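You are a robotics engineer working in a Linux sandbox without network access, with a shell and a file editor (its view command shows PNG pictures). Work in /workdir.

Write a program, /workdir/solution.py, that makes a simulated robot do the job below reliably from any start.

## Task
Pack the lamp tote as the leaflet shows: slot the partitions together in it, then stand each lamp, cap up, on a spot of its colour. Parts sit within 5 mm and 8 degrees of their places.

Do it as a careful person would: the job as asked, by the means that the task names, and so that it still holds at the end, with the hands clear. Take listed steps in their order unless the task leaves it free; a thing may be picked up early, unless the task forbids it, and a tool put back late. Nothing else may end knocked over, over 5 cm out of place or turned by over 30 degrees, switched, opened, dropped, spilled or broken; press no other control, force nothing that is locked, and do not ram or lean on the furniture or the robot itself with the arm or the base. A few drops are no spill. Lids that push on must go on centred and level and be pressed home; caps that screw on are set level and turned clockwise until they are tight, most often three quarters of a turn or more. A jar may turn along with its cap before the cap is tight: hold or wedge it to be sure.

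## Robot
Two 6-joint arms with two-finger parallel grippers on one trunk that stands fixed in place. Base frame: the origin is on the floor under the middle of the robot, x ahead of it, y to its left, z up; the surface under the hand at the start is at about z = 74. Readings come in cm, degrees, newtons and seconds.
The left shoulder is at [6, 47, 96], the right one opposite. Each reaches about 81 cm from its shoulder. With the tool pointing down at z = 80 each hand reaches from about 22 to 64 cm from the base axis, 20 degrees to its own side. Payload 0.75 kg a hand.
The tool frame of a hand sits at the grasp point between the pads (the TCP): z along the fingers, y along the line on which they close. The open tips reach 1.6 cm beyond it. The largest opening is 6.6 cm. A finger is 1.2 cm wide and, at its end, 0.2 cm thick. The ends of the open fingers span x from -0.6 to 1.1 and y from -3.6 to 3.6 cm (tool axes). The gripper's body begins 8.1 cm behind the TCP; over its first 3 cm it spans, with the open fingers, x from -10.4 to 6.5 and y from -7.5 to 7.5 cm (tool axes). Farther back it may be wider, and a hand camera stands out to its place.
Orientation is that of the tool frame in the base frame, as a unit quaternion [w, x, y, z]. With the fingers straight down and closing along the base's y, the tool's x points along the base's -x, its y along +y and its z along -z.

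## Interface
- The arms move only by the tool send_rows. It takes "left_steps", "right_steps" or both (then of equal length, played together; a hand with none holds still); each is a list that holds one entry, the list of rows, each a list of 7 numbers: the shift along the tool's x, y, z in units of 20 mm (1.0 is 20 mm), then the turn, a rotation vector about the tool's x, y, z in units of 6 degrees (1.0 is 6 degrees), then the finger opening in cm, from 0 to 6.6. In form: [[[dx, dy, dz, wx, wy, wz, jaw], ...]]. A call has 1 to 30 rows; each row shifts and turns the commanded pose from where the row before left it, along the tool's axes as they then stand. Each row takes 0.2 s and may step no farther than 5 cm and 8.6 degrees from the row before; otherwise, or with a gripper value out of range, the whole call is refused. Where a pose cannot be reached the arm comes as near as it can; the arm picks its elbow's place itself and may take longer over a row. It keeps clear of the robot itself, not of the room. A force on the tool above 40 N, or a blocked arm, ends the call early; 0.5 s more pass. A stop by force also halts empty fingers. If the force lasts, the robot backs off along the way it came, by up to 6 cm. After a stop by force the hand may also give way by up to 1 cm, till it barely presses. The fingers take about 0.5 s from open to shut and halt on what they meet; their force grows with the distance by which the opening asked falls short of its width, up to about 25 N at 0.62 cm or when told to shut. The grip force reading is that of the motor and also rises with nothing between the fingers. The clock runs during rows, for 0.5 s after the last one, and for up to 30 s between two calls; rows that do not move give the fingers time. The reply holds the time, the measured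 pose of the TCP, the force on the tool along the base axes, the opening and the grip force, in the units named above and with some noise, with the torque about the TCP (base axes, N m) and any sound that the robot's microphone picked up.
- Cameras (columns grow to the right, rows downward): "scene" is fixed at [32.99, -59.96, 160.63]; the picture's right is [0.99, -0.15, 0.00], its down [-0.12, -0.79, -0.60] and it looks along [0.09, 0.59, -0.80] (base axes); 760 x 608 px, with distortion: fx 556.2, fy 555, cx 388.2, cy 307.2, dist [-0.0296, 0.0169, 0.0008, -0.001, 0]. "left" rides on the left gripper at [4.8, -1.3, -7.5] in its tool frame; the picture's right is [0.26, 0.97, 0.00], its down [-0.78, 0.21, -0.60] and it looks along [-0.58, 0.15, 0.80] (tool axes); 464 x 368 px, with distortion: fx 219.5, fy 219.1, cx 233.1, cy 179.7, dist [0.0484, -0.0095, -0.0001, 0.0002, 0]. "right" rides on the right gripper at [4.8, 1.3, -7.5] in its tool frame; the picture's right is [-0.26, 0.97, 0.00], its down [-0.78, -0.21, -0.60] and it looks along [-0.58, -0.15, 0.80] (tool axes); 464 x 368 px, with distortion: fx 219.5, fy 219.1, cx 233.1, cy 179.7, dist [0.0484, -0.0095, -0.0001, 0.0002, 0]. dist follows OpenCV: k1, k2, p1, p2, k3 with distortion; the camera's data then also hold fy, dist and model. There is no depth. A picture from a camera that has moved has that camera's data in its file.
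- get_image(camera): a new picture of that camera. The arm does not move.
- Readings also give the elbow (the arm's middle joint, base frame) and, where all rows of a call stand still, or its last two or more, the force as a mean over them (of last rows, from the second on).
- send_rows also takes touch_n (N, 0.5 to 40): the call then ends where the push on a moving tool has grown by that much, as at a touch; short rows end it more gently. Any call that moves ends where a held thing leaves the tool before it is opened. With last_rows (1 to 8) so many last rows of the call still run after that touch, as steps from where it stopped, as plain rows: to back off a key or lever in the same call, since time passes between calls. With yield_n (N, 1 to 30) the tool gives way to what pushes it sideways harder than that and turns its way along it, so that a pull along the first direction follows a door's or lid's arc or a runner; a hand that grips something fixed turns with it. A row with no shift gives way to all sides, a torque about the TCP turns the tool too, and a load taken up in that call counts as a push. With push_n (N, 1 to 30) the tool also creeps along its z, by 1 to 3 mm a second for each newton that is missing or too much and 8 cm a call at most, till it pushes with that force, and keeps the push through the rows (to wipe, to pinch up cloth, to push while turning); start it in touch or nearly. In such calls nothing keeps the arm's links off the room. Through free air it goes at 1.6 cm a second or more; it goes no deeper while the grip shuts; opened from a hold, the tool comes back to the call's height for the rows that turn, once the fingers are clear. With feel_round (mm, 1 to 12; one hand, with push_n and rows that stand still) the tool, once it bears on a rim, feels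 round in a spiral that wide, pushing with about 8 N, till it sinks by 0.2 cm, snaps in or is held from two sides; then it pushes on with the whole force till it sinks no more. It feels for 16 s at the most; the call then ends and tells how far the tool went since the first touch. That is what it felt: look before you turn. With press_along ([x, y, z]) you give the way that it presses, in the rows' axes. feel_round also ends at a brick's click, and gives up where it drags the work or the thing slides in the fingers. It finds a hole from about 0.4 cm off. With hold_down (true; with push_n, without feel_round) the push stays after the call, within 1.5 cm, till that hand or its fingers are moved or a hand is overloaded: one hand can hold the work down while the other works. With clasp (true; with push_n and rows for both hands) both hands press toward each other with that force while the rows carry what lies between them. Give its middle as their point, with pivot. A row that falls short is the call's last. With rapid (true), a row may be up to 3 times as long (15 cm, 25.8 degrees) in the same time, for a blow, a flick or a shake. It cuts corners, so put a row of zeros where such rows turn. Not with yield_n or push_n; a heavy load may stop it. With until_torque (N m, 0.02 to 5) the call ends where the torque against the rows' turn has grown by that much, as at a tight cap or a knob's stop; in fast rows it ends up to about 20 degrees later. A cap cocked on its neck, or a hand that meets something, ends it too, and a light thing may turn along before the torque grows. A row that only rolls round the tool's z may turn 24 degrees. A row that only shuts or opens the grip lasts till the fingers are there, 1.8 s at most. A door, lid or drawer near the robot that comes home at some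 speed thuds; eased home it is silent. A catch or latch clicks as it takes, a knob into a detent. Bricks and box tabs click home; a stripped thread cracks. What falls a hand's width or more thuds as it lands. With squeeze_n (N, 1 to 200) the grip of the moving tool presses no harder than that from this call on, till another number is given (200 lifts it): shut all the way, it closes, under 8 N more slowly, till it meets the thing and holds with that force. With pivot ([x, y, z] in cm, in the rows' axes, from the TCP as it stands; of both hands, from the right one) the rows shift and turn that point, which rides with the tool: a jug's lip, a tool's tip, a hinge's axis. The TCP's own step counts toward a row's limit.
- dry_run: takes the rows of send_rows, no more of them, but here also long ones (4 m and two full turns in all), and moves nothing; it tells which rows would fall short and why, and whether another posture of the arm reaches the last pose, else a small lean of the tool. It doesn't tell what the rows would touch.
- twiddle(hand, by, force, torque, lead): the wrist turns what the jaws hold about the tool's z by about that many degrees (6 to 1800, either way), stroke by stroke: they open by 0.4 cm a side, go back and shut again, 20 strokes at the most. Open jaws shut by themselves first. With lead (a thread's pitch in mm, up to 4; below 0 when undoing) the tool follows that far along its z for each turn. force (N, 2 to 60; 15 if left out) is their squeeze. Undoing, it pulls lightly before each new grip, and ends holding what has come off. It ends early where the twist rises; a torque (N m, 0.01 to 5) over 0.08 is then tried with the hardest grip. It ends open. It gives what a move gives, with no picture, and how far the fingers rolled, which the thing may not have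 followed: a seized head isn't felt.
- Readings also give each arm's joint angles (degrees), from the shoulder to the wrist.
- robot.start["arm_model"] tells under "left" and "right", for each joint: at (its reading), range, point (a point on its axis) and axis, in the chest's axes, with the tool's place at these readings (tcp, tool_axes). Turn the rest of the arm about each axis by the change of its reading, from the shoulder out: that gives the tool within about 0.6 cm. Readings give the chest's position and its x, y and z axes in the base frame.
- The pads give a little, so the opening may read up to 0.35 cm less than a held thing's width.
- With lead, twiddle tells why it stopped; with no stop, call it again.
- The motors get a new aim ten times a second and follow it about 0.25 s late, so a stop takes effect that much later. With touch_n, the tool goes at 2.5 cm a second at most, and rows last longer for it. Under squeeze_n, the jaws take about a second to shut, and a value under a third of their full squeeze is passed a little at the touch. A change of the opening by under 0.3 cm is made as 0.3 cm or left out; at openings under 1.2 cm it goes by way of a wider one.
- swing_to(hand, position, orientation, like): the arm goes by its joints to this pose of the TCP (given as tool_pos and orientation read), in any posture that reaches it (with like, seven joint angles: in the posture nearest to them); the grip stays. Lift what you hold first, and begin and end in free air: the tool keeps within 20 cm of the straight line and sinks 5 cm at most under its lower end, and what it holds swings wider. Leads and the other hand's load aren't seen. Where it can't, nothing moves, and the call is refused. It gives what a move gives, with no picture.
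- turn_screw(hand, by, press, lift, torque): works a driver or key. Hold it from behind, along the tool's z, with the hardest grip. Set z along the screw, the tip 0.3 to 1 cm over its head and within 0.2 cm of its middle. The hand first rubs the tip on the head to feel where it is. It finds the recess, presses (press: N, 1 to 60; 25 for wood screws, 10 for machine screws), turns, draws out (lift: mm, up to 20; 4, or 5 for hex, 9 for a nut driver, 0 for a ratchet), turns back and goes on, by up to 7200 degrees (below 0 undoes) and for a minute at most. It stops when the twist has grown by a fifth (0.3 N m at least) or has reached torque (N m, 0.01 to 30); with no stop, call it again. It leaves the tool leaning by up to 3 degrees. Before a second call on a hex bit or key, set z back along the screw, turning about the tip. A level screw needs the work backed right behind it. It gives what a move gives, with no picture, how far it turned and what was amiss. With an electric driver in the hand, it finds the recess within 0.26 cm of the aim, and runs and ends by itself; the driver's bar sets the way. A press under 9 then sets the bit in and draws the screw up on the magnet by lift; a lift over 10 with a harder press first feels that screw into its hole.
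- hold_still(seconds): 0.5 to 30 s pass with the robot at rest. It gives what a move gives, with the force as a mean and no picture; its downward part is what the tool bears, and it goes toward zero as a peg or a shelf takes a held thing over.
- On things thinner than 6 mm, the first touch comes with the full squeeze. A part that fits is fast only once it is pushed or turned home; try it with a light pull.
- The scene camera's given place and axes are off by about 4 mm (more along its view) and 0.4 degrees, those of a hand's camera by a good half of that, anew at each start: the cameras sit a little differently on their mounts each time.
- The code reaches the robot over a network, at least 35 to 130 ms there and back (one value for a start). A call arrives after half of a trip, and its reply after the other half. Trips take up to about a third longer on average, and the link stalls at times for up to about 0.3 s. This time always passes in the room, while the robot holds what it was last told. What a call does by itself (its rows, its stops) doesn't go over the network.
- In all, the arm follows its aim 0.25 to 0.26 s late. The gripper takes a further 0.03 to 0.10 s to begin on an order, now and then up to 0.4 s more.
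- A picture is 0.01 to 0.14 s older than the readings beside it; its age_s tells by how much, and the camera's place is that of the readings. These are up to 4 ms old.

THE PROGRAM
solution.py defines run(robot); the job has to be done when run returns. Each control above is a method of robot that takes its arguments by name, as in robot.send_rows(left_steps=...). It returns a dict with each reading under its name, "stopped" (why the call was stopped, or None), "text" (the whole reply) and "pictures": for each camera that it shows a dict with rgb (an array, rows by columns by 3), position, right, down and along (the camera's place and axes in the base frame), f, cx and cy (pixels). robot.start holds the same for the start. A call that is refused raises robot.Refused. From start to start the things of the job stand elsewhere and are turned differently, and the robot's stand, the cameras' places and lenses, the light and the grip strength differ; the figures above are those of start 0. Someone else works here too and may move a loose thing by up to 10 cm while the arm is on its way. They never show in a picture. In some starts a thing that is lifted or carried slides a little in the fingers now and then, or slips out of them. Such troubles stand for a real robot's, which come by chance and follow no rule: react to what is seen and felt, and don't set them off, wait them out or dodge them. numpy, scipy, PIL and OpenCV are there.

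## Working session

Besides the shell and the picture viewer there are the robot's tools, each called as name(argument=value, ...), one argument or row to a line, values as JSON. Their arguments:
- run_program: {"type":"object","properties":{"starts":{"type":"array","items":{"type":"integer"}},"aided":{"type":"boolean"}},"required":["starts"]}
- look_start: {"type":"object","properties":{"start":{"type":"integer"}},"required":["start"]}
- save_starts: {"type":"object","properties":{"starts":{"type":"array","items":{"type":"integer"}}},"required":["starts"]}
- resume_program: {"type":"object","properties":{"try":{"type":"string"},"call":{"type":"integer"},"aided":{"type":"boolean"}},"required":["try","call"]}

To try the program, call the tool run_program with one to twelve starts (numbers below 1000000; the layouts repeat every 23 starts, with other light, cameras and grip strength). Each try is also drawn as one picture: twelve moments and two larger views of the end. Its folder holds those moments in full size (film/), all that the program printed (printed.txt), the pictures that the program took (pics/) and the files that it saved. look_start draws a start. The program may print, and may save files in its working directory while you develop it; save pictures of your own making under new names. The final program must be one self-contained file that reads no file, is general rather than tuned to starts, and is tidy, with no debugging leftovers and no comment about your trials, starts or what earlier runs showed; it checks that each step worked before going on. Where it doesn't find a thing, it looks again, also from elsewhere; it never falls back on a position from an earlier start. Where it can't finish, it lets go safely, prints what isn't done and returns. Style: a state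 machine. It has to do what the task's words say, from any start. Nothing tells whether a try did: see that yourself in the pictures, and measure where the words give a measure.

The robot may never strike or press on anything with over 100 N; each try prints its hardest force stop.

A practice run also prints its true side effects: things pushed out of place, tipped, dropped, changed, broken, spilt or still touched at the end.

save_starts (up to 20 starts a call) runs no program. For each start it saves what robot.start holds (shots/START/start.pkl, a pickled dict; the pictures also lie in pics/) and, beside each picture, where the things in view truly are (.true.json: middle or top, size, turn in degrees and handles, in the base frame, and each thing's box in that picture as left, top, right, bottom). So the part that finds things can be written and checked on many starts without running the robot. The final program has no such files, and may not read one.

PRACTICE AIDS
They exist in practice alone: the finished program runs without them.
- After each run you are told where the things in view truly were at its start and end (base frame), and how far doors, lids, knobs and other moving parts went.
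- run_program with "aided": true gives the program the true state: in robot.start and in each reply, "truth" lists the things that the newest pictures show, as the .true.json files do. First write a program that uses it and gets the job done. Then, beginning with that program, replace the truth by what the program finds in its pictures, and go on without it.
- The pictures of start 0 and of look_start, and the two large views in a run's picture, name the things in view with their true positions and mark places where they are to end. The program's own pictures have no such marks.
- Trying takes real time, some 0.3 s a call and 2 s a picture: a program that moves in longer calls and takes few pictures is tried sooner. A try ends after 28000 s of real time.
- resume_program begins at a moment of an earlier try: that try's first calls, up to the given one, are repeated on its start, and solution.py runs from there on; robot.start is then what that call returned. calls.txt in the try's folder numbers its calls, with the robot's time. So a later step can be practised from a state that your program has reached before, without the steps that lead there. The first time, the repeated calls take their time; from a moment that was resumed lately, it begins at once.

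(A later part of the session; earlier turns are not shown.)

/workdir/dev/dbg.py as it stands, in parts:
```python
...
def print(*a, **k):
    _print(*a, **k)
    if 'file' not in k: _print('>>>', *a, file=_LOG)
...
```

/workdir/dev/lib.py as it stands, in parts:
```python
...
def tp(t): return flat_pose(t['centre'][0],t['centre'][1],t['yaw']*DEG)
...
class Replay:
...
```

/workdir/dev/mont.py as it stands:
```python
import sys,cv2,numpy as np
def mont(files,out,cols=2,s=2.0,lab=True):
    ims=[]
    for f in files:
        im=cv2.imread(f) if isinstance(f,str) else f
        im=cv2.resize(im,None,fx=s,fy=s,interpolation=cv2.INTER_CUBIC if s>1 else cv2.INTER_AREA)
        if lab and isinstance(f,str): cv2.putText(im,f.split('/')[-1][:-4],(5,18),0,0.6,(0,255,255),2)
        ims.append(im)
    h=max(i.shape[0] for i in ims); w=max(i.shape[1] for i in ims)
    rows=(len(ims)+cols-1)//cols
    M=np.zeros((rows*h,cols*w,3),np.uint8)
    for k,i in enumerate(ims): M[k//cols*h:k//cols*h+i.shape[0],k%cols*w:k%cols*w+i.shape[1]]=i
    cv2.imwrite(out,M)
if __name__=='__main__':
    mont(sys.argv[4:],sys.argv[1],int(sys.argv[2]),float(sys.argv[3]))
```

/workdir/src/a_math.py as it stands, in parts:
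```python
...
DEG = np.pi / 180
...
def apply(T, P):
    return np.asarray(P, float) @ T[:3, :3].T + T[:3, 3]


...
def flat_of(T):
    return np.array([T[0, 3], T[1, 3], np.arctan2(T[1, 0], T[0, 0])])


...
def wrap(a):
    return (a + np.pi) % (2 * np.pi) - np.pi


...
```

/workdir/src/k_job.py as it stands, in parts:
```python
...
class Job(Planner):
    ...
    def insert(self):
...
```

View /workdir/tmp/a.png

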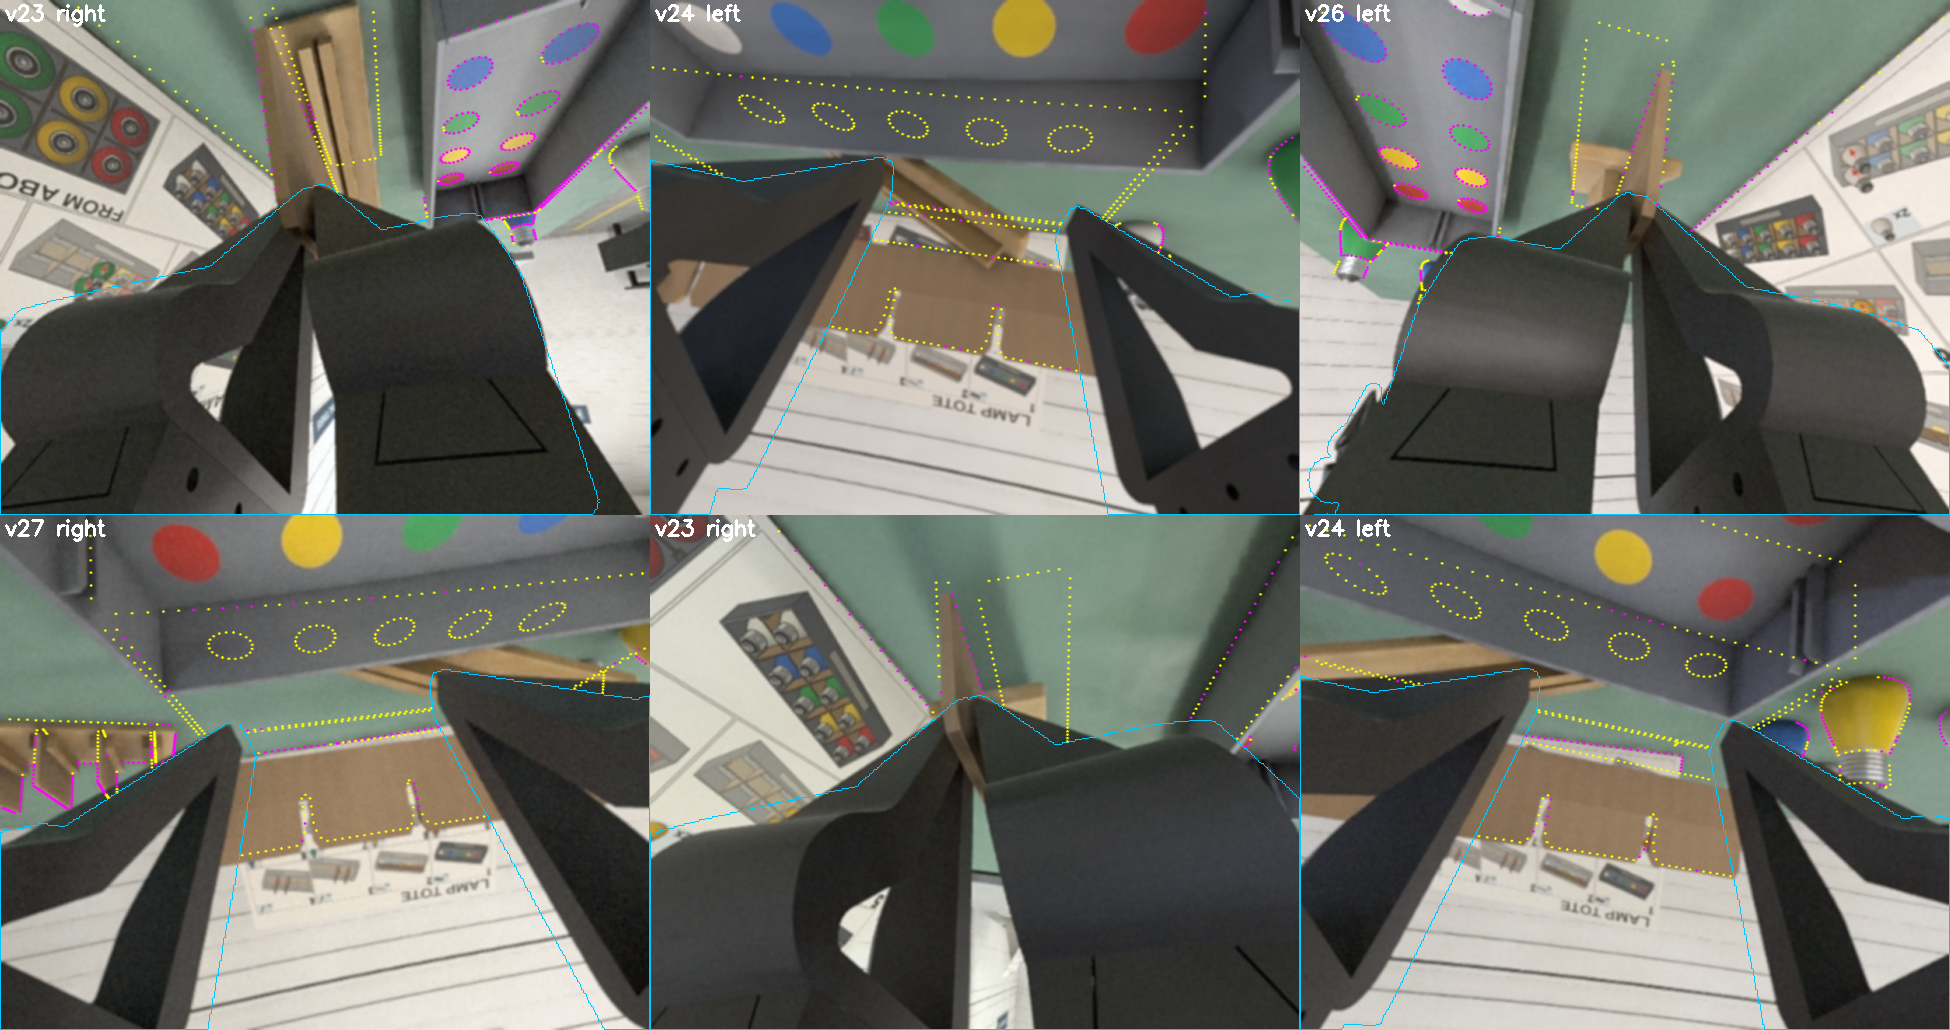

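```bash
cd /workdir; cat > dev/chk.py <<'E'
"""errors of the packed things by the last truth of each"""
import sys; sys.path.insert(0,'/workdir/dev')
from lib import *
def errs(truth):
    tote=[t for t in truth if 'tote' in t['name']]
    if not tote: return {}
    T=tp(tote[0]); out={}
    for k,g in enumerate(g for s in STEPS for g in s):
        w=g.shape.name.split()[0]; c=apply(T@g.T,[0,0,g.shape.HEIGHT/2])
        ts=[t for t in truth if t['name'].startswith(w) and np.linalg.norm(c-t['centre'])<2]
        if ts:
            t=ts[0]; d=T[:3,:3].T@(t['centre']-c); a=0 if g.shape.round else wrap(2*(t['yaw']*DEG-flat_of(T@g.T)[2]))/2/DEG
            out[k]=(w[:2],d,a,t['tilt'])
    return out
def line(e): return ' '.join('%s(%.1f,%.1f%s%s)'%(w,d[0],d[1],'' if w not in('sh','lo') else ' %.0fd'%a,' t%d'%t if t>1 else '') for w,d,a,t in (e[k] for k in sorted(e)))
if __name__=='__main__':
  for run in sys.argv[1:]:
    r=Replay(run.split(':')[0]); e={}
    for n,x in enumerate(r.rec):
        new=errs(x['truth'] or []); e.update(new)
        if ':' in run and int(run.split(':')[1])<=n<=int(run.split(':')[2]): print(n,x['view']['side'][0],line(new))
    print(run,len(e),'max %.2f %.0f'%(max(np.linalg.norm(v[1]) for v in e.values()),max(max(abs(v[2]),v[3]) for v in e.values())),line(e))
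E
python dev/chk.py 012_start2 012_start3 012_start4 013_start5 013_start7 013_start10 013_start8 013_start20; grep -A8 "^INSERT" runs/013_start10/log.txt | grep -c .; grep "lower\|INSERT\|packed" runs/013_start10/log.txt | sed -n '1,200p' | cut -c1-130 | tail -58
```

```text
012_start2 15 max 0.25 2 lo(0.0,0.0 0d) sh(-0.1,0.0 0d) sh(-0.0,0.1 0d) sh(0.0,-0.1 0d t2) sh(-0.1,0.0 -1d) re(-0.1,0.0) re(0.0,0.0) ye(-0.1,-0.0) ye(0.0,0.1) gr(-0.1,-0.1) gr(0.0,0.1) bl(-0.1,0.1) bl(0.1,0.0) wh(-0.2,-0.1) wh(-0.2,0.0)
012_start3 15 max 0.30 2 lo(0.1,0.0 0d) sh(0.1,0.1 0d) sh(0.0,-0.0 -1d) sh(0.1,0.1 -1d) sh(0.2,-0.0 -2d) re(0.0,0.0) re(0.0,-0.0) ye(0.1,-0.0) ye(0.0,-0.0) gr(0.0,0.1) gr(0.2,-0.0) bl(0.2,0.1) bl(-0.0,0.1) wh(-0.1,-0.1) wh(0.3,0.1)
012_start4 15 max 0.26 1 lo(-0.1,0.0 0d) sh(-0.1,0.0 -1d) sh(-0.2,0.0 -1d) sh(-0.0,0.0 -1d) sh(-0.0,-0.1 -1d) re(0.1,0.1) re(-0.0,0.1) ye(-0.1,0.2) ye(-0.2,0.2) gr(-0.0,-0.1) gr(0.1,-0.1) bl(-0.1,-0.0) bl(0.0,0.1) wh(-0.1,0.1) wh(-0.1,-0.0)
013_start5 15 max 0.30 4 lo(-0.0,0.1 0d) sh(-0.1,0.0 4d) sh(-0.1,0.0 0d t2) sh(0.1,-0.0 0d) sh(0.1,0.1 -1d) re(-0.2,0.1) re(0.0,0.2) ye(-0.1,0.1) ye(-0.1,0.2) gr(0.0,0.2) gr(-0.2,0.2) bl(-0.1,-0.1) bl(-0.1,0.0) wh(-0.1,0.1) wh(0.1,-0.0)
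013_start7 15 max 0.34 2 lo(0.1,-0.0 0d) sh(0.1,-0.0 -1d) sh(0.0,-0.0 1d) sh(-0.0,0.0 -1d) sh(0.1,0.0 2d) re(0.2,0.2) re(0.2,-0.1) ye(0.3,-0.2) ye(0.1,0.1) gr(-0.1,0.1) gr(0.2,-0.0) bl(0.1,-0.2) bl(0.1,-0.2) wh(0.3,0.1) wh(-0.2,0.2)
013_start10 15 max 0.60 6 lo(-0.2,-0.0 0d) sh(-0.1,-0.0 0d) sh(-0.3,0.1 -2d) sh(-0.2,-0.0 -6d) sh(-0.1,0.1 2d) re(-0.0,0.1) re(0.1,0.2) ye(-0.0,0.2) ye(-0.0,0.1) gr(-0.6,0.0) gr(0.1,0.3) bl(0.3,0.3) bl(-0.0,0.2) wh(0.0,0.0) wh(0.2,0.2)
013_start8 6 max 0.15 2 lo(0.0,0.0 0d) sh(0.0,0.1 0d t2) sh(0.0,-0.0 0d t2) sh(-0.1,0.0 -1d) sh(0.1,-0.0 -1d) re(-0.1,0.0)
013_start20 11 max 0.22 1 lo(-0.0,0.1 0d) sh(-0.1,-0.1 0d) sh(0.0,0.0 0d) sh(-0.0,0.1 0d) sh(0.1,0.1 1d) re(0.1,0.1) re(-0.2,0.1) ye(-0.1,0.1) ye(0.1,-0.1) gr(0.0,-0.1) gr(-0.0,0.2)
149
   packed sh 0.15/1.6 lo 0.15/0.3
INSERT t=296 call=141 cpu=21 right x 2.4 z 3.5 tilt 0 flip 0 lean 0 cost 0.05
   lower True off [-0.37  0.13  0.18 -0.06 -0.    0.02] F [-0.5, -2.1, 4.3]
   lower True off [-0.09  0.12 -0.11  0.09 -0.07  0.11] F [0.0, 2.9, 4.2]
   lower True off [ 0.04 -0.06 -0.38 -0.01  0.07  0.12] F [-1.8, -3.0, 8.2]
   packed sh 0.25/1.1 sh 0.11/0.6 lo 0.20/0.9
INSERT t=327 call=165 cpu=23 right x -2.6 z 3.4 tilt 0 flip 0 lean 0 cost 0.05
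   lower True off [-0.32  0.18  0.4  -0.16 -0.01  0.07] F [1.9, 0.7, 4.9]
   lower True off [-0.31  0.05 -0.04 -0.12 -0.12  0.04] F [1.0, 1.5, 4.7]
   lower True off [-0.2   0.02  0.05 -0.16 -0.19  0.08] F [0.9, 1.8, 5.0]
   packed sh 0.27/0.7 sh 0.17/2.6 sh 0.18/2.3 lo 0.27/0.7
INSERT t=364 call=194 cpu=25 right x -3.1 z 3.5 tilt 0 flip 0 lean 0 cost 0.04
   lower True off [ 0.08 -0.06  0.18  0.04 -0.07  0.01] F [1.4, 1.1, 4.9]
   lower True off [ 0.13  0.01  0.28 -0.09  0.08 -0.01] F [1.9, 1.5, 4.8]
   lower True off [ 0.05 -0.    0.34 -0.07  0.08  0.  ] F [1.2, 2.6, 4.6]
   packed sh 0.22/2.7 sh 0.17/1.0 sh 0.17/2.6 sh 0.17/0.4 lo 0.29/0.7
INSERT t=401 call=219 cpu=29 right x 0.0 z 6.2 tilt 10 flip 0 lean 0 cost 0.41
   lower True off [-0.04  0.13  0.18 -0.09  0.19  0.1 ] F [1.6, 2.1, 3.6]
   lower True off [-0.17  0.1  -0.17  0.02 -0.17  0.11] F [0.9, 3.6, 3.7]
   packed sh 0.22/2.7 sh 0.14/0.9 sh 0.19/1.5 sh 0.19/0.4 re 0.24/1.0 lo 0.31/0.6
INSERT t=453 call=247 cpu=31 left x -0.2 z 6.2 tilt 0 flip 0 lean 0 cost 0.01
   lower True off [ 0.09 -0.11  0.07 -0.05 -0.02  0.04] F [0.6, -0.7, 3.5]
   lower True off [ 0.04 -0.34  0.05  0.08  0.04  0.1 ] F [2.6, -4.0, 5.0]
   packed re 0.09/0.9 sh 0.22/2.7 sh 0.14/0.9 sh 0.32/1.1 sh 0.26/0.6 re 0.24/1.0 lo 0.20/1.5
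INSERT t=496 call=271 cpu=34 left x -0.0 z 6.1 tilt 20 flip 0 lean 0 cost 0.46
   lower True off [ 0.16 -0.08 -0.25  0.08 -0.04 -0.01] F [3.0, -4.0, 3.7]
   lower True off [ 0.17 -0.19 -0.29  0.06 -0.02  0.04] F [2.0, -4.9, 5.7]
   packed re 0.10/0.9 ye 0.26/1.2 sh 0.22/3.4 sh 0.16/0.5 sh 0.33/1.2 sh 0.25/0.5 re 0.22/1.2 lo 0.16/1.2
INSERT t=527 call=292 cpu=37 left x 0.1 z 6.0 tilt 10 flip 0 lean 0 cost 1.02
   lower True off [-0.03 -0.22 -0.12  0.15 -0.07  0.08] F [2.3, -5.2, 4.5]
   lower True off [-0.01 -0.18 -0.1   0.23 -0.07  0.09] F [1.6, -2.9, 5.4]
   packed re 0.11/0.7 ye 0.26/1.2 sh 0.31/3.3 sh 0.16/0.5 sh 0.38/1.7 sh 0.36/0.4 re 0.26/1.4 lo 0.18/1.5 ye 0.43/3.4
INSERT t=573 call=318 cpu=40 left x -0.3 z 6.0 tilt 30 flip 0 lean 0 cost 1.48
   lower True off [-0.12  0.15 -0.22 -0.02 -0.12 -0.15] F [2.6, -4.8, 3.5]
   lower True off [-0.19  0.04 -0.24 -0.05 -0.15  0.03] F [1.2, -3.1, 5.0]
   packed re 0.06/0.9 ye 0.26/1.6 sh 0.25/3.7 sh 0.28/0.2 sh 0.38/1.7 sh 0.29/0.6 re 0.26/1.4 lo 0.25/1.6 ye 0.43/3.4 gr 0.21/1.1
INSERT t=609 call=341 cpu=42 right x -0.2 z 5.9 tilt 1 flip 0 lean 0 cost 1.11
   lower True off [-0.25 -0.08  0.01 -0.03 -0.    0.06] F [0.7, 0.0, 5.2]
   lower True off [-0.18 -0.04 -0.08  0.04  0.06  0.12] F [1.0, 1.0, 6.2]
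   packed re 0.06/0.9 ye 0.34/0.5 sh 0.25/3.3 sh 0.28/0.6 sh 0.38/1.7 sh 0.25/0.7 re 0.26/1.4 gr 0.47/3.0 lo 0.33/0.1 ye 0.43/3.4 
INSERT t=654 call=364 cpu=45 left x 0.0 z 6.3 tilt 40 flip 0 lean 0 cost 2.22
   lower True off [ 0.69  0.84  0.41 -0.38  0.42 -0.92] F [2.3, -7.0, 3.8]
   lower True off [-0.41 -0.48  0.38  0.34 -0.16  0.17] F [-9.3, 28.1, 2.9]
   packed re 0.06/0.9 ye 0.34/0.5 sh 0.25/3.3 sh 0.25/1.2 sh 0.38/1.7 sh 0.25/0.7 re 0.26/1.4 gr 0.47/3.0 lo 0.33/0.1 ye 0.43/3.4 
INSERT t=711 call=392 cpu=48 right x -0.1 z 6.2 tilt 0 flip 0 lean 0 cost 0.67
   lower True off [ 0.22  0.14  0.01 -0.07  0.02  0.07] F [1.8, 0.9, 3.3]
   lower True off [ 0.11  0.07  0.17 -0.13 -0.02  0.12] F [-1.1, -2.5, 5.0]
   packed re 0.06/0.9 ye 0.34/0.5 sh 0.19/5.5 sh 0.29/1.6 sh 0.38/1.7 sh 0.25/0.7 re 0.26/1.4 gr 0.47/3.0 bl 0.06/2.3 lo 0.32/1.5 
INSERT t=758 call=417 cpu=51 right x -0.0 z 6.0 tilt 20 flip 0 lean 0 cost 0.46
   lower True off [-0.41 -0.1  -0.09  0.02 -0.1   0.09] F [1.1, 1.0, 4.2]
   lower True off [-0.37 -0.06 -0.04  0.03 -0.15  0.14] F [0.6, 1.1, 5.8]
   packed re 0.06/0.9 ye 0.34/0.5 wh 0.30/1.7 sh 0.19/5.5 sh 0.21/1.3 sh 0.38/1.7 sh 0.25/0.7 re 0.26/1.4 gr 0.47/3.0 bl 0.06/2.3 
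   lower True off [ 0.16 -0.52  0.08  0.35 -0.04  0.23] F [-4.4, 9.9, 3.6]
INSERT t=843 call=462 cpu=55 right x -0.2 z 5.9 tilt 0 flip 0 lean 0 cost 0.69
   lower True off [-0.08 -0.08  0.17 -0.09  0.03 -0.05] F [1.3, 0.4, 3.8]
   lower True off [ 0.09 -0.36  0.08 -0.    0.06  0.1 ] F [0.7, 0.7, 7.9]
   packed re 0.06/0.9 ye 0.34/0.5 wh 0.30/1.7 wh 0.12/0.4 sh 0.17/6.4 sh 0.22/1.5 sh 0.38/1.7 sh 0.28/2.4 re 0.26/1.4 gr 0.45/3.1 
>>> The tote is packed.
```

```bash
cd /workdir && ls && wc -l src/*.py dev/*.py && ls -d */ | head -50
```

```text
dev
pics
runs
shots
solution.py
src
start0
tmp
   107 src/a_math.py
    85 src/b_kin.py
   310 src/c_view.py
   295 src/d_shapes.py
   100 src/e_rig.py
    62 src/f_space.py
   133 src/g_arm.py
   197 src/h_cell.py
   210 src/i_eyes.py
   180 src/j_plan.py
   409 src/k_job.py
    14 dev/base.py
     5 dev/build.py
    20 dev/cam0.py
    22 dev/chk.py
    93 dev/dbg.py
    37 dev/e1.py
    27 dev/e2.py
    18 dev/e3.py
     4 dev/ed.py
     4 dev/kin.py
    56 dev/lib.py
    15 dev/mont.py
     6 dev/moves.py
    61 dev/p1.py
    22 dev/p2.py
    45 dev/plantest.py
    23 dev/resume.py
     7 dev/show.py
     8 dev/tr.py
  2575 total
dev/
pics/
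runs/
shots/
src/
start0/
tmp/
```

```bash
cd /workdir && cat src/a_math.py src/b_kin.py src/d_shapes.py
```

```text
"""Pack the lamp tote: long partition, four short partitions, then the ten lamps.

The arms are soft and read their own pose some degrees off, so the program first calibrates them
on the tote's spots, finds every part by fitting its shape to the hand cameras' pictures, and
servoes each move with the joints' friction taken up.  Lengths are in cm, angles in radians.
"""
import functools
import itertools

import cv2
import numpy as np
from scipy.interpolate import PchipInterpolator
from scipy.spatial.distance import cdist
from scipy.spatial.transform import Rotation

DEG = np.pi / 180
UP = np.array([0.0, 0.0, 1.0])
TABLE_Z = 74.0


# ---------------------------------------------------------------- poses

def unit(v):
    v = np.asarray(v, float)
    return v / np.maximum(np.linalg.norm(v, axis=-1, keepdims=True), 1e-12)


def rot(v):
    return cv2.Rodrigues(np.asarray(v, float))[0]


def rotvec(R):
    return Rotation.from_matrix(R).as_rotvec()


def pose(R=None, p=(0, 0, 0)):
    T = np.eye(4)
    if R is not None:
        T[:3, :3] = R
    T[:3, 3] = p
    return T


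def inv(T):
    return pose(T[:3, :3].T, -T[:3, :3].T @ T[:3, 3])


def apply(T, P):
    return np.asarray(P, float) @ T[:3, :3].T + T[:3, 3]


def flat_pose(x, y, yaw, z=TABLE_Z):
    return pose(rot([0, 0, yaw]), [x, y, z])


def flat_of(T):
    return np.array([T[0, 3], T[1, 3], np.arctan2(T[1, 0], T[0, 0])])


def shifted(T, d):
    return pose(T[:3, :3], T[:3, 3] + d)


def twisted(T, x):
    """T turned by x[:3] about its own origin and shifted by x[3:], both along the outer axes."""
    return pose(rot(x[:3]) @ T[:3, :3], T[:3, 3] + x[3:])


def twist_between(A, B):
    """The x for which twisted(A, x) is B."""
    return np.r_[rotvec(B[:3, :3] @ A[:3, :3].T), B[:3, 3] - A[:3, 3]]


def spread(turn, shift):
    """Covariance of a twist from standard deviations in degrees and cm."""
    return np.diag(np.r_[np.ones(3) * turn * DEG, np.ones(3) * shift] ** 2)


def seen_from(frame, cov, origin):
    """A twist's covariance, given about a frame's origin and axes, about origin and the outer axes."""
    A = np.kron(np.eye(2), frame[:3, :3])
    A[3:, :3] = np.cross(origin - frame[:3, 3], np.eye(3)) @ frame[:3, :3]
    return A @ cov @ A.T


def distance(A, B):
    return np.linalg.norm(A[:3, 3] - B[:3, 3])


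def wrap(a):
    return (a + np.pi) % (2 * np.pi) - np.pi


def heading(a):
    return np.array([np.cos(a), np.sin(a), 0.0])


def tool_axes(azimuth, tilt, flipped=False):
    """Fingers leaning by tilt toward azimuth, jaws level; the camera trails unless flipped."""
    R = rot([0, 0, azimuth]) @ rot([0, -tilt, 0])
    return R @ np.diag([1.0, -1, -1] if flipped else [-1.0, 1, -1])


def grid(*axes):
    return np.stack(np.meshgrid(*axes, indexing='ij'), -1).reshape(-1, len(axes)).astype(float)


# ---------------------------------------------------------------- kinematics

JOINTS = [0, 1, 3, 4, 5, 6]
LINK_TO_TOOL = np.array([[0.0, 0, 1], [0, 1, 0], [-1, 0, 0]])


def turn_x(a):
    c, s = np.cos(a), np.sin(a)
    return np.array([[1, 0, 0], [0, c, -s], [0, s, c]])


def turn_y(a):
    c, s = np.cos(a), np.sin(a)
    return np.array([[c, 0, s], [0, 1, 0], [-s, 0, c]])


def turn_z(a):
    c, s = np.cos(a), np.sin(a)
    return np.array([[c, -s, 0], [s, c, 0], [0, 0, 1]])


class Chain:
    """Geometry of one arm: waist, shoulder, elbow and a three-axis wrist."""

    def __init__(self, start, side):
        model = start['arm_model'][side]
        points = np.array(model['point'])
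        at = np.array(model['at'])[JOINTS] * DEG
        self.mirror = np.sign(model['axis'][0][2])
        self.shoulder = points[1] + np.round(start['chest position'])
        upper = points[3] - points[1]
        self.upper = np.linalg.norm(upper)
        self.fore = np.linalg.norm(points[5] - points[3])
        self.hand = np.linalg.norm(model['tcp'] - points[5])
        self.crank = np.arctan2(upper @ heading(self.mirror * at[0]), upper[2]) - at[1]
        self.low, self.high = np.array(model['range'])[JOINTS].T * DEG

    def frames(self, q):
        """Tool pose, elbow, wrist and the six joint axes."""
        base = turn_z(self.mirror * q[0])
        lean = q[1] + self.crank
        elbow = self.shoulder + self.upper * base @ [np.sin(lean), 0, np.cos(lean)]
        fore = base @ turn_y(q[1] + q[2] - np.pi / 2)
        wrist = elbow + self.fore * fore[:, 0]
        link = fore @ turn_x(self.mirror * q[3]) @ turn_y(q[4])
        R = link @ turn_x(self.mirror * q[5]) @ LINK_TO_TOOL
        axes = np.array([self.mirror * UP, base[:, 1], base[:, 1], self.mirror * fore[:, 0],
                         link[:, 1], self.mirror * link[:, 0]])
        return pose(R, wrist + self.hand * link[:, 0]), elbow, wrist, axes

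    def fk(self, q):
        return self.frames(q)[0]

    def jacobian(self, q):
        T, elbow, wrist, axes = self.frames(q)
        pivots = np.array([self.shoulder, self.shoulder, elbow, wrist, wrist, wrist])
        return np.vstack([axes.T, np.cross(axes, T[:3, 3] - pivots).T])

    def ik(self, T):
        """Joint angles with the elbow up and the wrist bent down, or None beyond reach."""
        w = T[:3, 3] - self.hand * T[:3, 2] - self.shoulder
        d = np.linalg.norm(w)
        c = (d * d - self.upper ** 2 - self.fore ** 2) / (2 * self.upper * self.fore)
        if abs(c) >= 1:
            return None
        bend, waist = np.arccos(c), np.arctan2(w[1], w[0])
        lean = np.arctan2(np.hypot(w[0], w[1]), w[2]) - np.arctan2(
            self.fore * np.sin(bend), self.upper + self.fore * c)
        q1, q2 = lean - self.crank, bend + self.crank
        M = (turn_z(waist) @ turn_y(q1 + q2 - np.pi / 2)).T @ T[:3, :3] @ LINK_TO_TOOL.T
        return np.array([self.mirror * waist, q1, q2, self.mirror * np.arctan2(M[1, 0], -M[2, 0]),
                         np.arccos(np.clip(M[0, 0], -1, 1)),
                         self.mirror * np.arctan2(M[0, 1], M[0, 2])])

    def read(self, reply, side):
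        """Joint angles, sharpened by the finer reading of the tool's place."""
        q = np.array(reply[side + '_joint angles'])[JOINTS] * DEG
        w, x, y, z = reply[side + '_orientation']
        T = pose(Rotation.from_quat([x, y, z, w]).as_matrix(), reply[side + '_tool_pos'])
        weight = 1 / np.r_[[0.04 * DEG] * 3, [0.01] * 3]
        A = np.vstack([self.jacobian(q) * weight[:, None], np.eye(6) / (0.04 * DEG)])
        b = np.r_[twist_between(self.fk(q), T) * weight, np.zeros(6)]
        return q + np.linalg.lstsq(A, b, rcond=None)[0]


# ---------------------------------------------------------------- shapes

PITCH = 5.7
# A hand takes things at this distance from its tool point, toward the fingertips.
PAD = 0.8


def grip_at(point, tilt, flipped):
    """The tool's pose with the pads at a point and the fingers leaning toward x."""
    R = tool_axes(0, tilt * DEG, flipped)
    return pose(R, np.array(point) - PAD * R[:, 2])


class Shape:
    """What all bodies offer: boxes that cover them, marks of colour, and an outline as seen from an eye."""

    round, hides_itself = False, True


class Tote(Shape):
    """Origin under its middle, x along its length toward the white spots."""

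    name = 'tote'
    HALF = np.array([14.55, 6.0])
    HEIGHT, WALL, FLOOR, SPOT = 5.4, 0.38, 0.4, 1.39

    def spot(self, colour, row):
        return np.array([(colour - 2) * PITCH, row * PITCH / 2, self.FLOOR + 0.06])

    def marks(self):
        rim = np.array([out * (far - 0.2) + along * half * t + UP * self.HEIGHT
                        for out, along, far, half in self.sides() for t in (-0.8, 0, 0.8)])
        return [('plain', rim)] + [(name, np.array([self.spot(k, row) + [d, 0, 0] for row, d in grid((-1, 1), (-0.6, 0.6))]))
                                   for k, name in enumerate(COLOURS)]

    def sides(self):
        for axis, sign in itertools.product((0, 1), (-1, 1)):
            yield np.eye(3)[axis] * sign, np.eye(3)[1 - axis], self.HALF[axis], self.HALF[1 - axis]

    def boxes(self, T):
        walls = []
        for out, along, far, half in self.sides():
            a, b = out * (far - self.WALL) - along * half, out * far + along * half + UP * self.HEIGHT
            walls.append(box(T, np.minimum(a, b), np.maximum(a, b)))
        return walls + [box(T, (x - 0.3, -0.55, 0), (x + 0.3, 0.55, self.HEIGHT)) for x in (-13.9, 13.9)]

    def outline(self, eye):
        edges = Outline()
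        top = UP * self.HEIGHT
        for out, along, far, half in self.sides():
            a, b = out * far - along * (half - 0.5), out * far + along * (half - 0.5)
            facing = (eye @ out - far) / np.linalg.norm(eye - out * far - along * (eye @ along))
            if facing > 0.12:
                edges.line(a + top, b + top, -out, BRIGHT, 0.6)
                edges.line(a, b, UP, NOT_MAT, 1.0)
            elif facing < 0.02:
                edges.line(a + top, b + top, -out, NOT_MAT)
            if facing < -0.1:
                edges.line(a + top - out * self.WALL, b + top - out * self.WALL, out, BRIGHT, 0.6)
        for corner in grid((-1, 1), (-1, 1)):
            beyond = eye[:2] * corner - self.HALF
            if beyond.max() > 0.5 and beyond.min() < 0:
                foot = np.r_[corner * self.HALF, 0]
                edges.line(foot + 0.8 * UP, foot + top - 0.4 * UP, np.r_[-corner, 0], NOT_MAT, 0.6)
        ring = np.array([heading(a) for a in np.arange(20) * np.pi / 10])
        for colour, row in itertools.product(range(5), (-1, 1)):
            edges.points(self.spot(colour, row) + self.SPOT * ring, np.cross(UP, ring), -ring,
                         BRIGHT if COLOURS[colour] == 'white' else PAINT[colour], 0.3)
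        return edges


class Plate(Shape):
    """A partition.  Origin in the middle of its lower edge, x along it."""

    hides_itself = False
    HALF_THICK, HEIGHT = 0.15, 5.0
    JAW, SQUEEZE, HELD = 2.2, 200, (0.1, 0.6)
    TURNS = [np.eye(4), pose(turn_z(np.pi))]
    # In its holder it has play, and the fingers may lean it to gain reach.
    LEANS = [pose(None, 3.5 * UP) @ pose(turn_x(a * DEG)) @ pose(None, -3.5 * UP) for a in (0, 5, -5, 10, -10, 15, -15)]

    def __init__(self, name, length, slots, slots_up):
        self.name, self.half, self.slots = name, length / 2, slots if slots_up else []
        rim = [(-self.half, 0), (self.half, 0), (self.half, 4.2), (self.half - 0.35, 5)]
        for s in sorted(slots, reverse=True):
            rim += [(s + 0.58, 5), (s + 0.22, 4.2), (s + 0.22, 2.5), (s - 0.22, 2.5), (s - 0.22, 4.2), (s - 0.58, 5)]
        rim += [(0.35 - self.half, 5), (-self.half, 4.2)]
        self.rim = np.array([[x, 0, z] for x, z in rim] if slots_up else [[x, 0, 5 - z] for x, z in rim[::-1]], float)

    def boxes(self, T):
        return [box(T, (-self.half, -self.HALF_THICK, 0), (self.half, self.HALF_THICK, self.HEIGHT))]

    def balls(self):
        along = np.linspace(0.4 - self.half, self.half - 0.4, int(self.half * 1.5))
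        return grid(along, [0], [0.4, 2.5, 4.6], [0.4])

    def grips(self):
        """Ways to take it by its faces, from the upper edge, with what each costs, cheapest first."""
        along = [x for x in np.arange(-12.6, 12.7, 0.6 if self.half < 10 else 1.2)
                 if abs(x) < self.half - 0.6 and all(abs(x - s) > 1.1 for s in self.slots)]
        return sorted(((grip_at((x, 0, self.HEIGHT - depth), tilt, flipped),
                        (tilt / 35) ** 2 + (x / 12) ** 2 + 1.5 - depth + 0.3 * flipped)
                       for x, depth, tilt, flipped in itertools.product(along, (1.5, 1.0), range(0, 61, 10), (0, 1))),
                      key=lambda grip: grip[1])

    def entry(self, grip):
        """Poses, from its place, through which it goes in, and after which of them to look.

        The long one has little play lengthwise: its far end goes in first and feels for the wall.
        """
        if not self.slots:
            return [(pose(None, h * UP), check) for h, check in ((5.5, False), (4.0, True), (2.0, False), (-0.05, True))]
        far = -np.sign(grip[0, 3] + 1e-6)
        return [(pose(turn_y(far * dip / (2 * self.half)), [far * shift, 0, h]), check) for shift, h, dip, check in
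                ((-0.15, 5.5, 0, False), (-0.15, 4.95, 1.0, True), (0.22, 4.95, 1.0, False), (0.2, 4.1, 0, True),
                 (0.05, 2.2, 0, False), (0, -0.05, 0, True))]

    def marks(self):
        return [('card', grid(np.linspace(0.7 - self.half, self.half - 0.7, 7), [0], [1.7, 4.0]))]

    def outline(self, eye):
        edges = Outline()
        across = np.array([0.0, 1, 0])
        for a, b in zip(self.rim, np.roll(self.rim, -1, 0)):
            out = unit(np.cross(across, b - a))
            in_slot = abs(a[0]) < self.half - 1 and min(a[2], b[2]) > 0.5 and max(a[2], b[2]) < 4.5
            if in_slot and abs(eye[0] - a[0]) > 0.5 * abs(eye[1]):
                continue
            for side in (-1, 1):
                if (eye[1] * side > self.HALF_THICK) != (out @ (eye - a) > 0):
                    face = across * side * self.HALF_THICK
                    edges.line(a + face, b + face, -out - across * side, BROWN, 0.8 if in_slot else 0.4, 0.35)
        return edges


class Holder(Shape):
    """The wooden foot in which partitions stand at first, with those that are still in it."""

    BASE, TOP = 0.8, 2.2

    def __init__(self, name, half, seats, plate):
        self.name, self.half, self.plate = name, np.array(half), plate
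        self.seats = [pose(None, [0, y, self.BASE]) for y in seats]

    def boxes(self, T):
        rails = [box(T @ seat, (1 - self.half[0], y - 0.3, 0), (self.half[0] - 1, y + 0.3, self.TOP - self.BASE))
                 for seat in self.seats for y in (-0.52, 0.52)]
        return rails + [box(T, np.r_[-self.half, 0], np.r_[self.half, self.BASE])]

    def marks(self):
        inner, outer = self.half - 0.7, self.half + 1.2
        corners = grid((-1, 1), (-1, 1))
        return [('card', np.c_[grid((-1, 0, 1), (-1, 0, 1)) * inner, np.full(9, self.BASE)]),
                ('mat', np.c_[corners * outer, np.zeros(4)])]

    def outline(self, eye):
        edges = Outline()
        for axis, sign in itertools.product((0, 1), (-1, 1)):
            out, along = np.eye(3)[axis] * sign, np.eye(3)[1 - axis] * (self.half[1 - axis] - 0.3)
            facing = eye @ out > self.half[axis]
            middle = out * self.half[axis] + UP * (0 if facing else self.BASE)
            edges.line(middle - along, middle + along, UP if facing else -out, BROWN, 0.9 if facing else 0.4)
        return edges


class Group(Shape):
    """Several bodies, each with its pose in a common frame, seen as one."""

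    def __init__(self, members):
        self.members = members

    def boxes(self, T):
        return [b for shape, local in self.members for b in shape.boxes(T @ local)]

    def marks(self):
        return [(kind, apply(local, M)) for shape, local in self.members for kind, M in shape.marks()]

    def outline(self, eye):
        edges = Outline()
        for shape, local in self.members:
            S = shape.outline(apply(inv(local), eye)).table()
            edges.rows.append(np.hstack([apply(local, S[:, :3]), S[:, 3:6] @ local[:3, :3].T,
                                         S[:, 6:9] @ local[:3, :3].T, S[:, 9:]]))
        return edges


class Lamp(Shape):
    """Origin in the middle of its face, z toward the cap."""

    round, hides_itself = True, False
    GLASS = np.array([[0, 2.0], [0.15, 2.21], [0.5, 2.44], [1.0, 2.49], [1.6, 2.44], [2.5, 2.19], [3.7, 1.8],
                      [5.0, 1.34]])
    CAP, NECK, SHOULDER, HEIGHT, SEAL = 1.32, 5.04, 7.25, 7.7, 1.11
    JAW, SQUEEZE, HELD = 4.2, 14, (1.9, 3.0)
    TURNS = [pose(turn_z(a * DEG)) for a in range(0, 360, 15)]

    def __init__(self, colour):
        self.colour, self.name = colour, COLOURS[colour] + ' lamp'
        self.z = np.r_[np.linspace(0, 1.6, 160, endpoint=False), np.linspace(1.6, 5.0, 160)]
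        profile = PchipInterpolator(*self.GLASS.T)
        self.r, self.slope = profile(self.z), profile(self.z, 1)

    def boxes(self, T):
        return [box(T, (-r, -r, a), (r, r, b)) for a, b, r in
                ((0, 2.3, 2.5), (2.3, 3.6, 2.2), (3.6, self.NECK, 1.8), (self.NECK, self.HEIGHT, self.CAP))]

    def balls(self):
        ring = [np.r_[1.45 * heading(a)[:2], 1.05, 1.05] for a in np.arange(10) * np.pi / 5]
        return np.array(ring + [[0, 0, 3.2, 2.0], [0, 0, 6.3, 1.4]])

    def grips(self):
        """Ways to take it by the cap, with what each costs, cheapest first."""
        return sorted(((grip_at((0, 0, 6.25), tilt, flipped), (tilt / 35) ** 2 + (tilt > 40) + 0.5 * flipped)
                       for tilt, flipped in itertools.product(range(0, 61, 10), (0, 1))), key=lambda grip: grip[1])

    def entry(self, _):
        return [(pose(None, h * UP), check) for h, check in ((5.5, False), (3.2, False), (-0.05, True))]

    def marks(self):
        return [(COLOURS[self.colour], np.array([[1.7, 0, 1], [-1.7, 0, 1], [0, 1.7, 1], [0, -1.7, 1], [0, 0, 2.5]])),
                ('plain', np.array([[0, 0, 6.0], [0, 0, 7.2]])), ('mat', grid((-2.8, 2.8), (-2.8, 2.8), [0]))]

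    def outline(self, eye):
        edges = Outline()
        far = max(np.hypot(eye[0], eye[1]), 1e-3)
        toward = np.array([eye[0], eye[1], 0]) / far if far > 1e-3 else heading(0)
        aside = np.cross(UP, toward)

        def around(cosine, side):
            return np.outer(cosine, toward) + np.outer(side * np.sqrt(1 - cosine ** 2), aside)

        paint = PAINT[self.colour]
        grazing = (self.r + self.slope * (eye[2] - self.z)) / far
        fine = np.interp(np.linspace(-1, 1, 60), grazing[::-1], self.z[::-1])
        z = np.unique(np.r_[fine, self.z[abs(grazing) < 1]])
        cosine = np.clip(np.interp(z, self.z, grazing), -1, 1)
        for side in (-1, 1):
            radial = around(cosine, side)
            P = radial * np.interp(z, self.z, self.r)[:, None] + np.outer(z, UP)
            way = np.r_[0, np.cumsum(np.linalg.norm(np.diff(P, axis=0), axis=1))]
            k = np.unique(np.searchsorted(way, np.arange(0.15, way[-1], 0.3)))
            normal = unit(radial[k] - np.outer(np.interp(z[k], self.z, self.slope), UP))
            behind = np.linalg.norm(np.cross(unit(eye - P[k]), UP * 6.2 - P[k]), axis=1) < self.CAP + 0.25
            free = ~behind | (z[k] > 4) & (eye[2] - 6 < far)
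            if free.any():
                edges.points(P[k][free], unit(np.cross(normal, eye - P[k]))[free], -normal[free], paint, 0.4)
            if far > max(3.0, 0.5 * abs(eye[2] - 6)):
                flank = around(np.array([self.CAP / far]), side)[0]
                edges.line(self.CAP * flank + 5.6 * UP, self.CAP * flank + self.SHOULDER * UP, -flank, NOT_MAT, 0.7, 0.3)
        ring = np.array([heading(a) for a in np.arange(20) * np.pi / 10])
        if eye[2] > self.SHOULDER + 0.25 * far:
            seen = ring[ring @ toward * far > -1.2 * (eye[2] - self.SHOULDER)]
            edges.points(self.SEAL * seen + self.SHOULDER * UP, np.cross(UP, seen), seen, BRIGHT, 0.6)
        front = ring[ring @ toward * far > max(0.5 * far, 3)]
        if len(front) and COLOURS[self.colour] != 'white':
            edges.points(self.CAP * front + self.NECK * UP, np.cross(UP, front), front - UP, paint, 0.6)
        return edges


class Leaflet(Shape):
    """The leaning board.  Origin in the middle of its lower edge, x away from the robot."""

    name = 'leaflet'
    HALF, LENGTH = 21.05, 30.3
    BOARD = pose(turn_y(30 * DEG), [0, 0, 0.3])

    def boxes(self, T):
        return [box(T @ self.BOARD, (0, -self.HALF, 0), (0.5, self.HALF, self.LENGTH)),
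                box(T, (0, -self.HALF, 0), (20, self.HALF, 0.3))]

    def marks(self):
        along = np.linspace(-19, 19, 9)
        border = np.vstack([grid([0], along, [0.8]), grid([0], (-20, 20), (4, 8, 14, 20)), grid([0], along[1::2], [24])])
        return [('white', apply(self.BOARD, border)),
                ('mat', np.vstack([grid([-1.8], along, [0]), grid((1, 4), (-23, 23), [0])]))]

    def outline(self, eye):
        edges = Outline()
        a, b = apply(self.BOARD, grid([0], (-self.HALF, self.HALF), [0]))
        edges.line(a, b, self.BOARD[:3, 2], BRIGHT, 1.0, 1.0)
        for foot in (a, b):
            if (eye[1] - foot[1]) * foot[1] < 0:
                edges.line(foot, foot + 7 * self.BOARD[:3, 2], -foot * [0, 1, 0], BRIGHT, 1.0)
        return edges


TOTE, LEAFLET = Tote(), Leaflet()
LONG = Plate('long partition', 28.0, [PITCH * (k - 1.5) for k in range(4)], True)
SHORT = Plate('short partition', 11.0, [0.0], False)
HOLDERS = [Holder('narrow holder', (9, 2.5), [0], LONG), Holder('wide holder', (5, 8), [-6, -2, 2, 6], SHORT)]
LAMPS = [Lamp(k) for k in range(len(COLOURS))]
```

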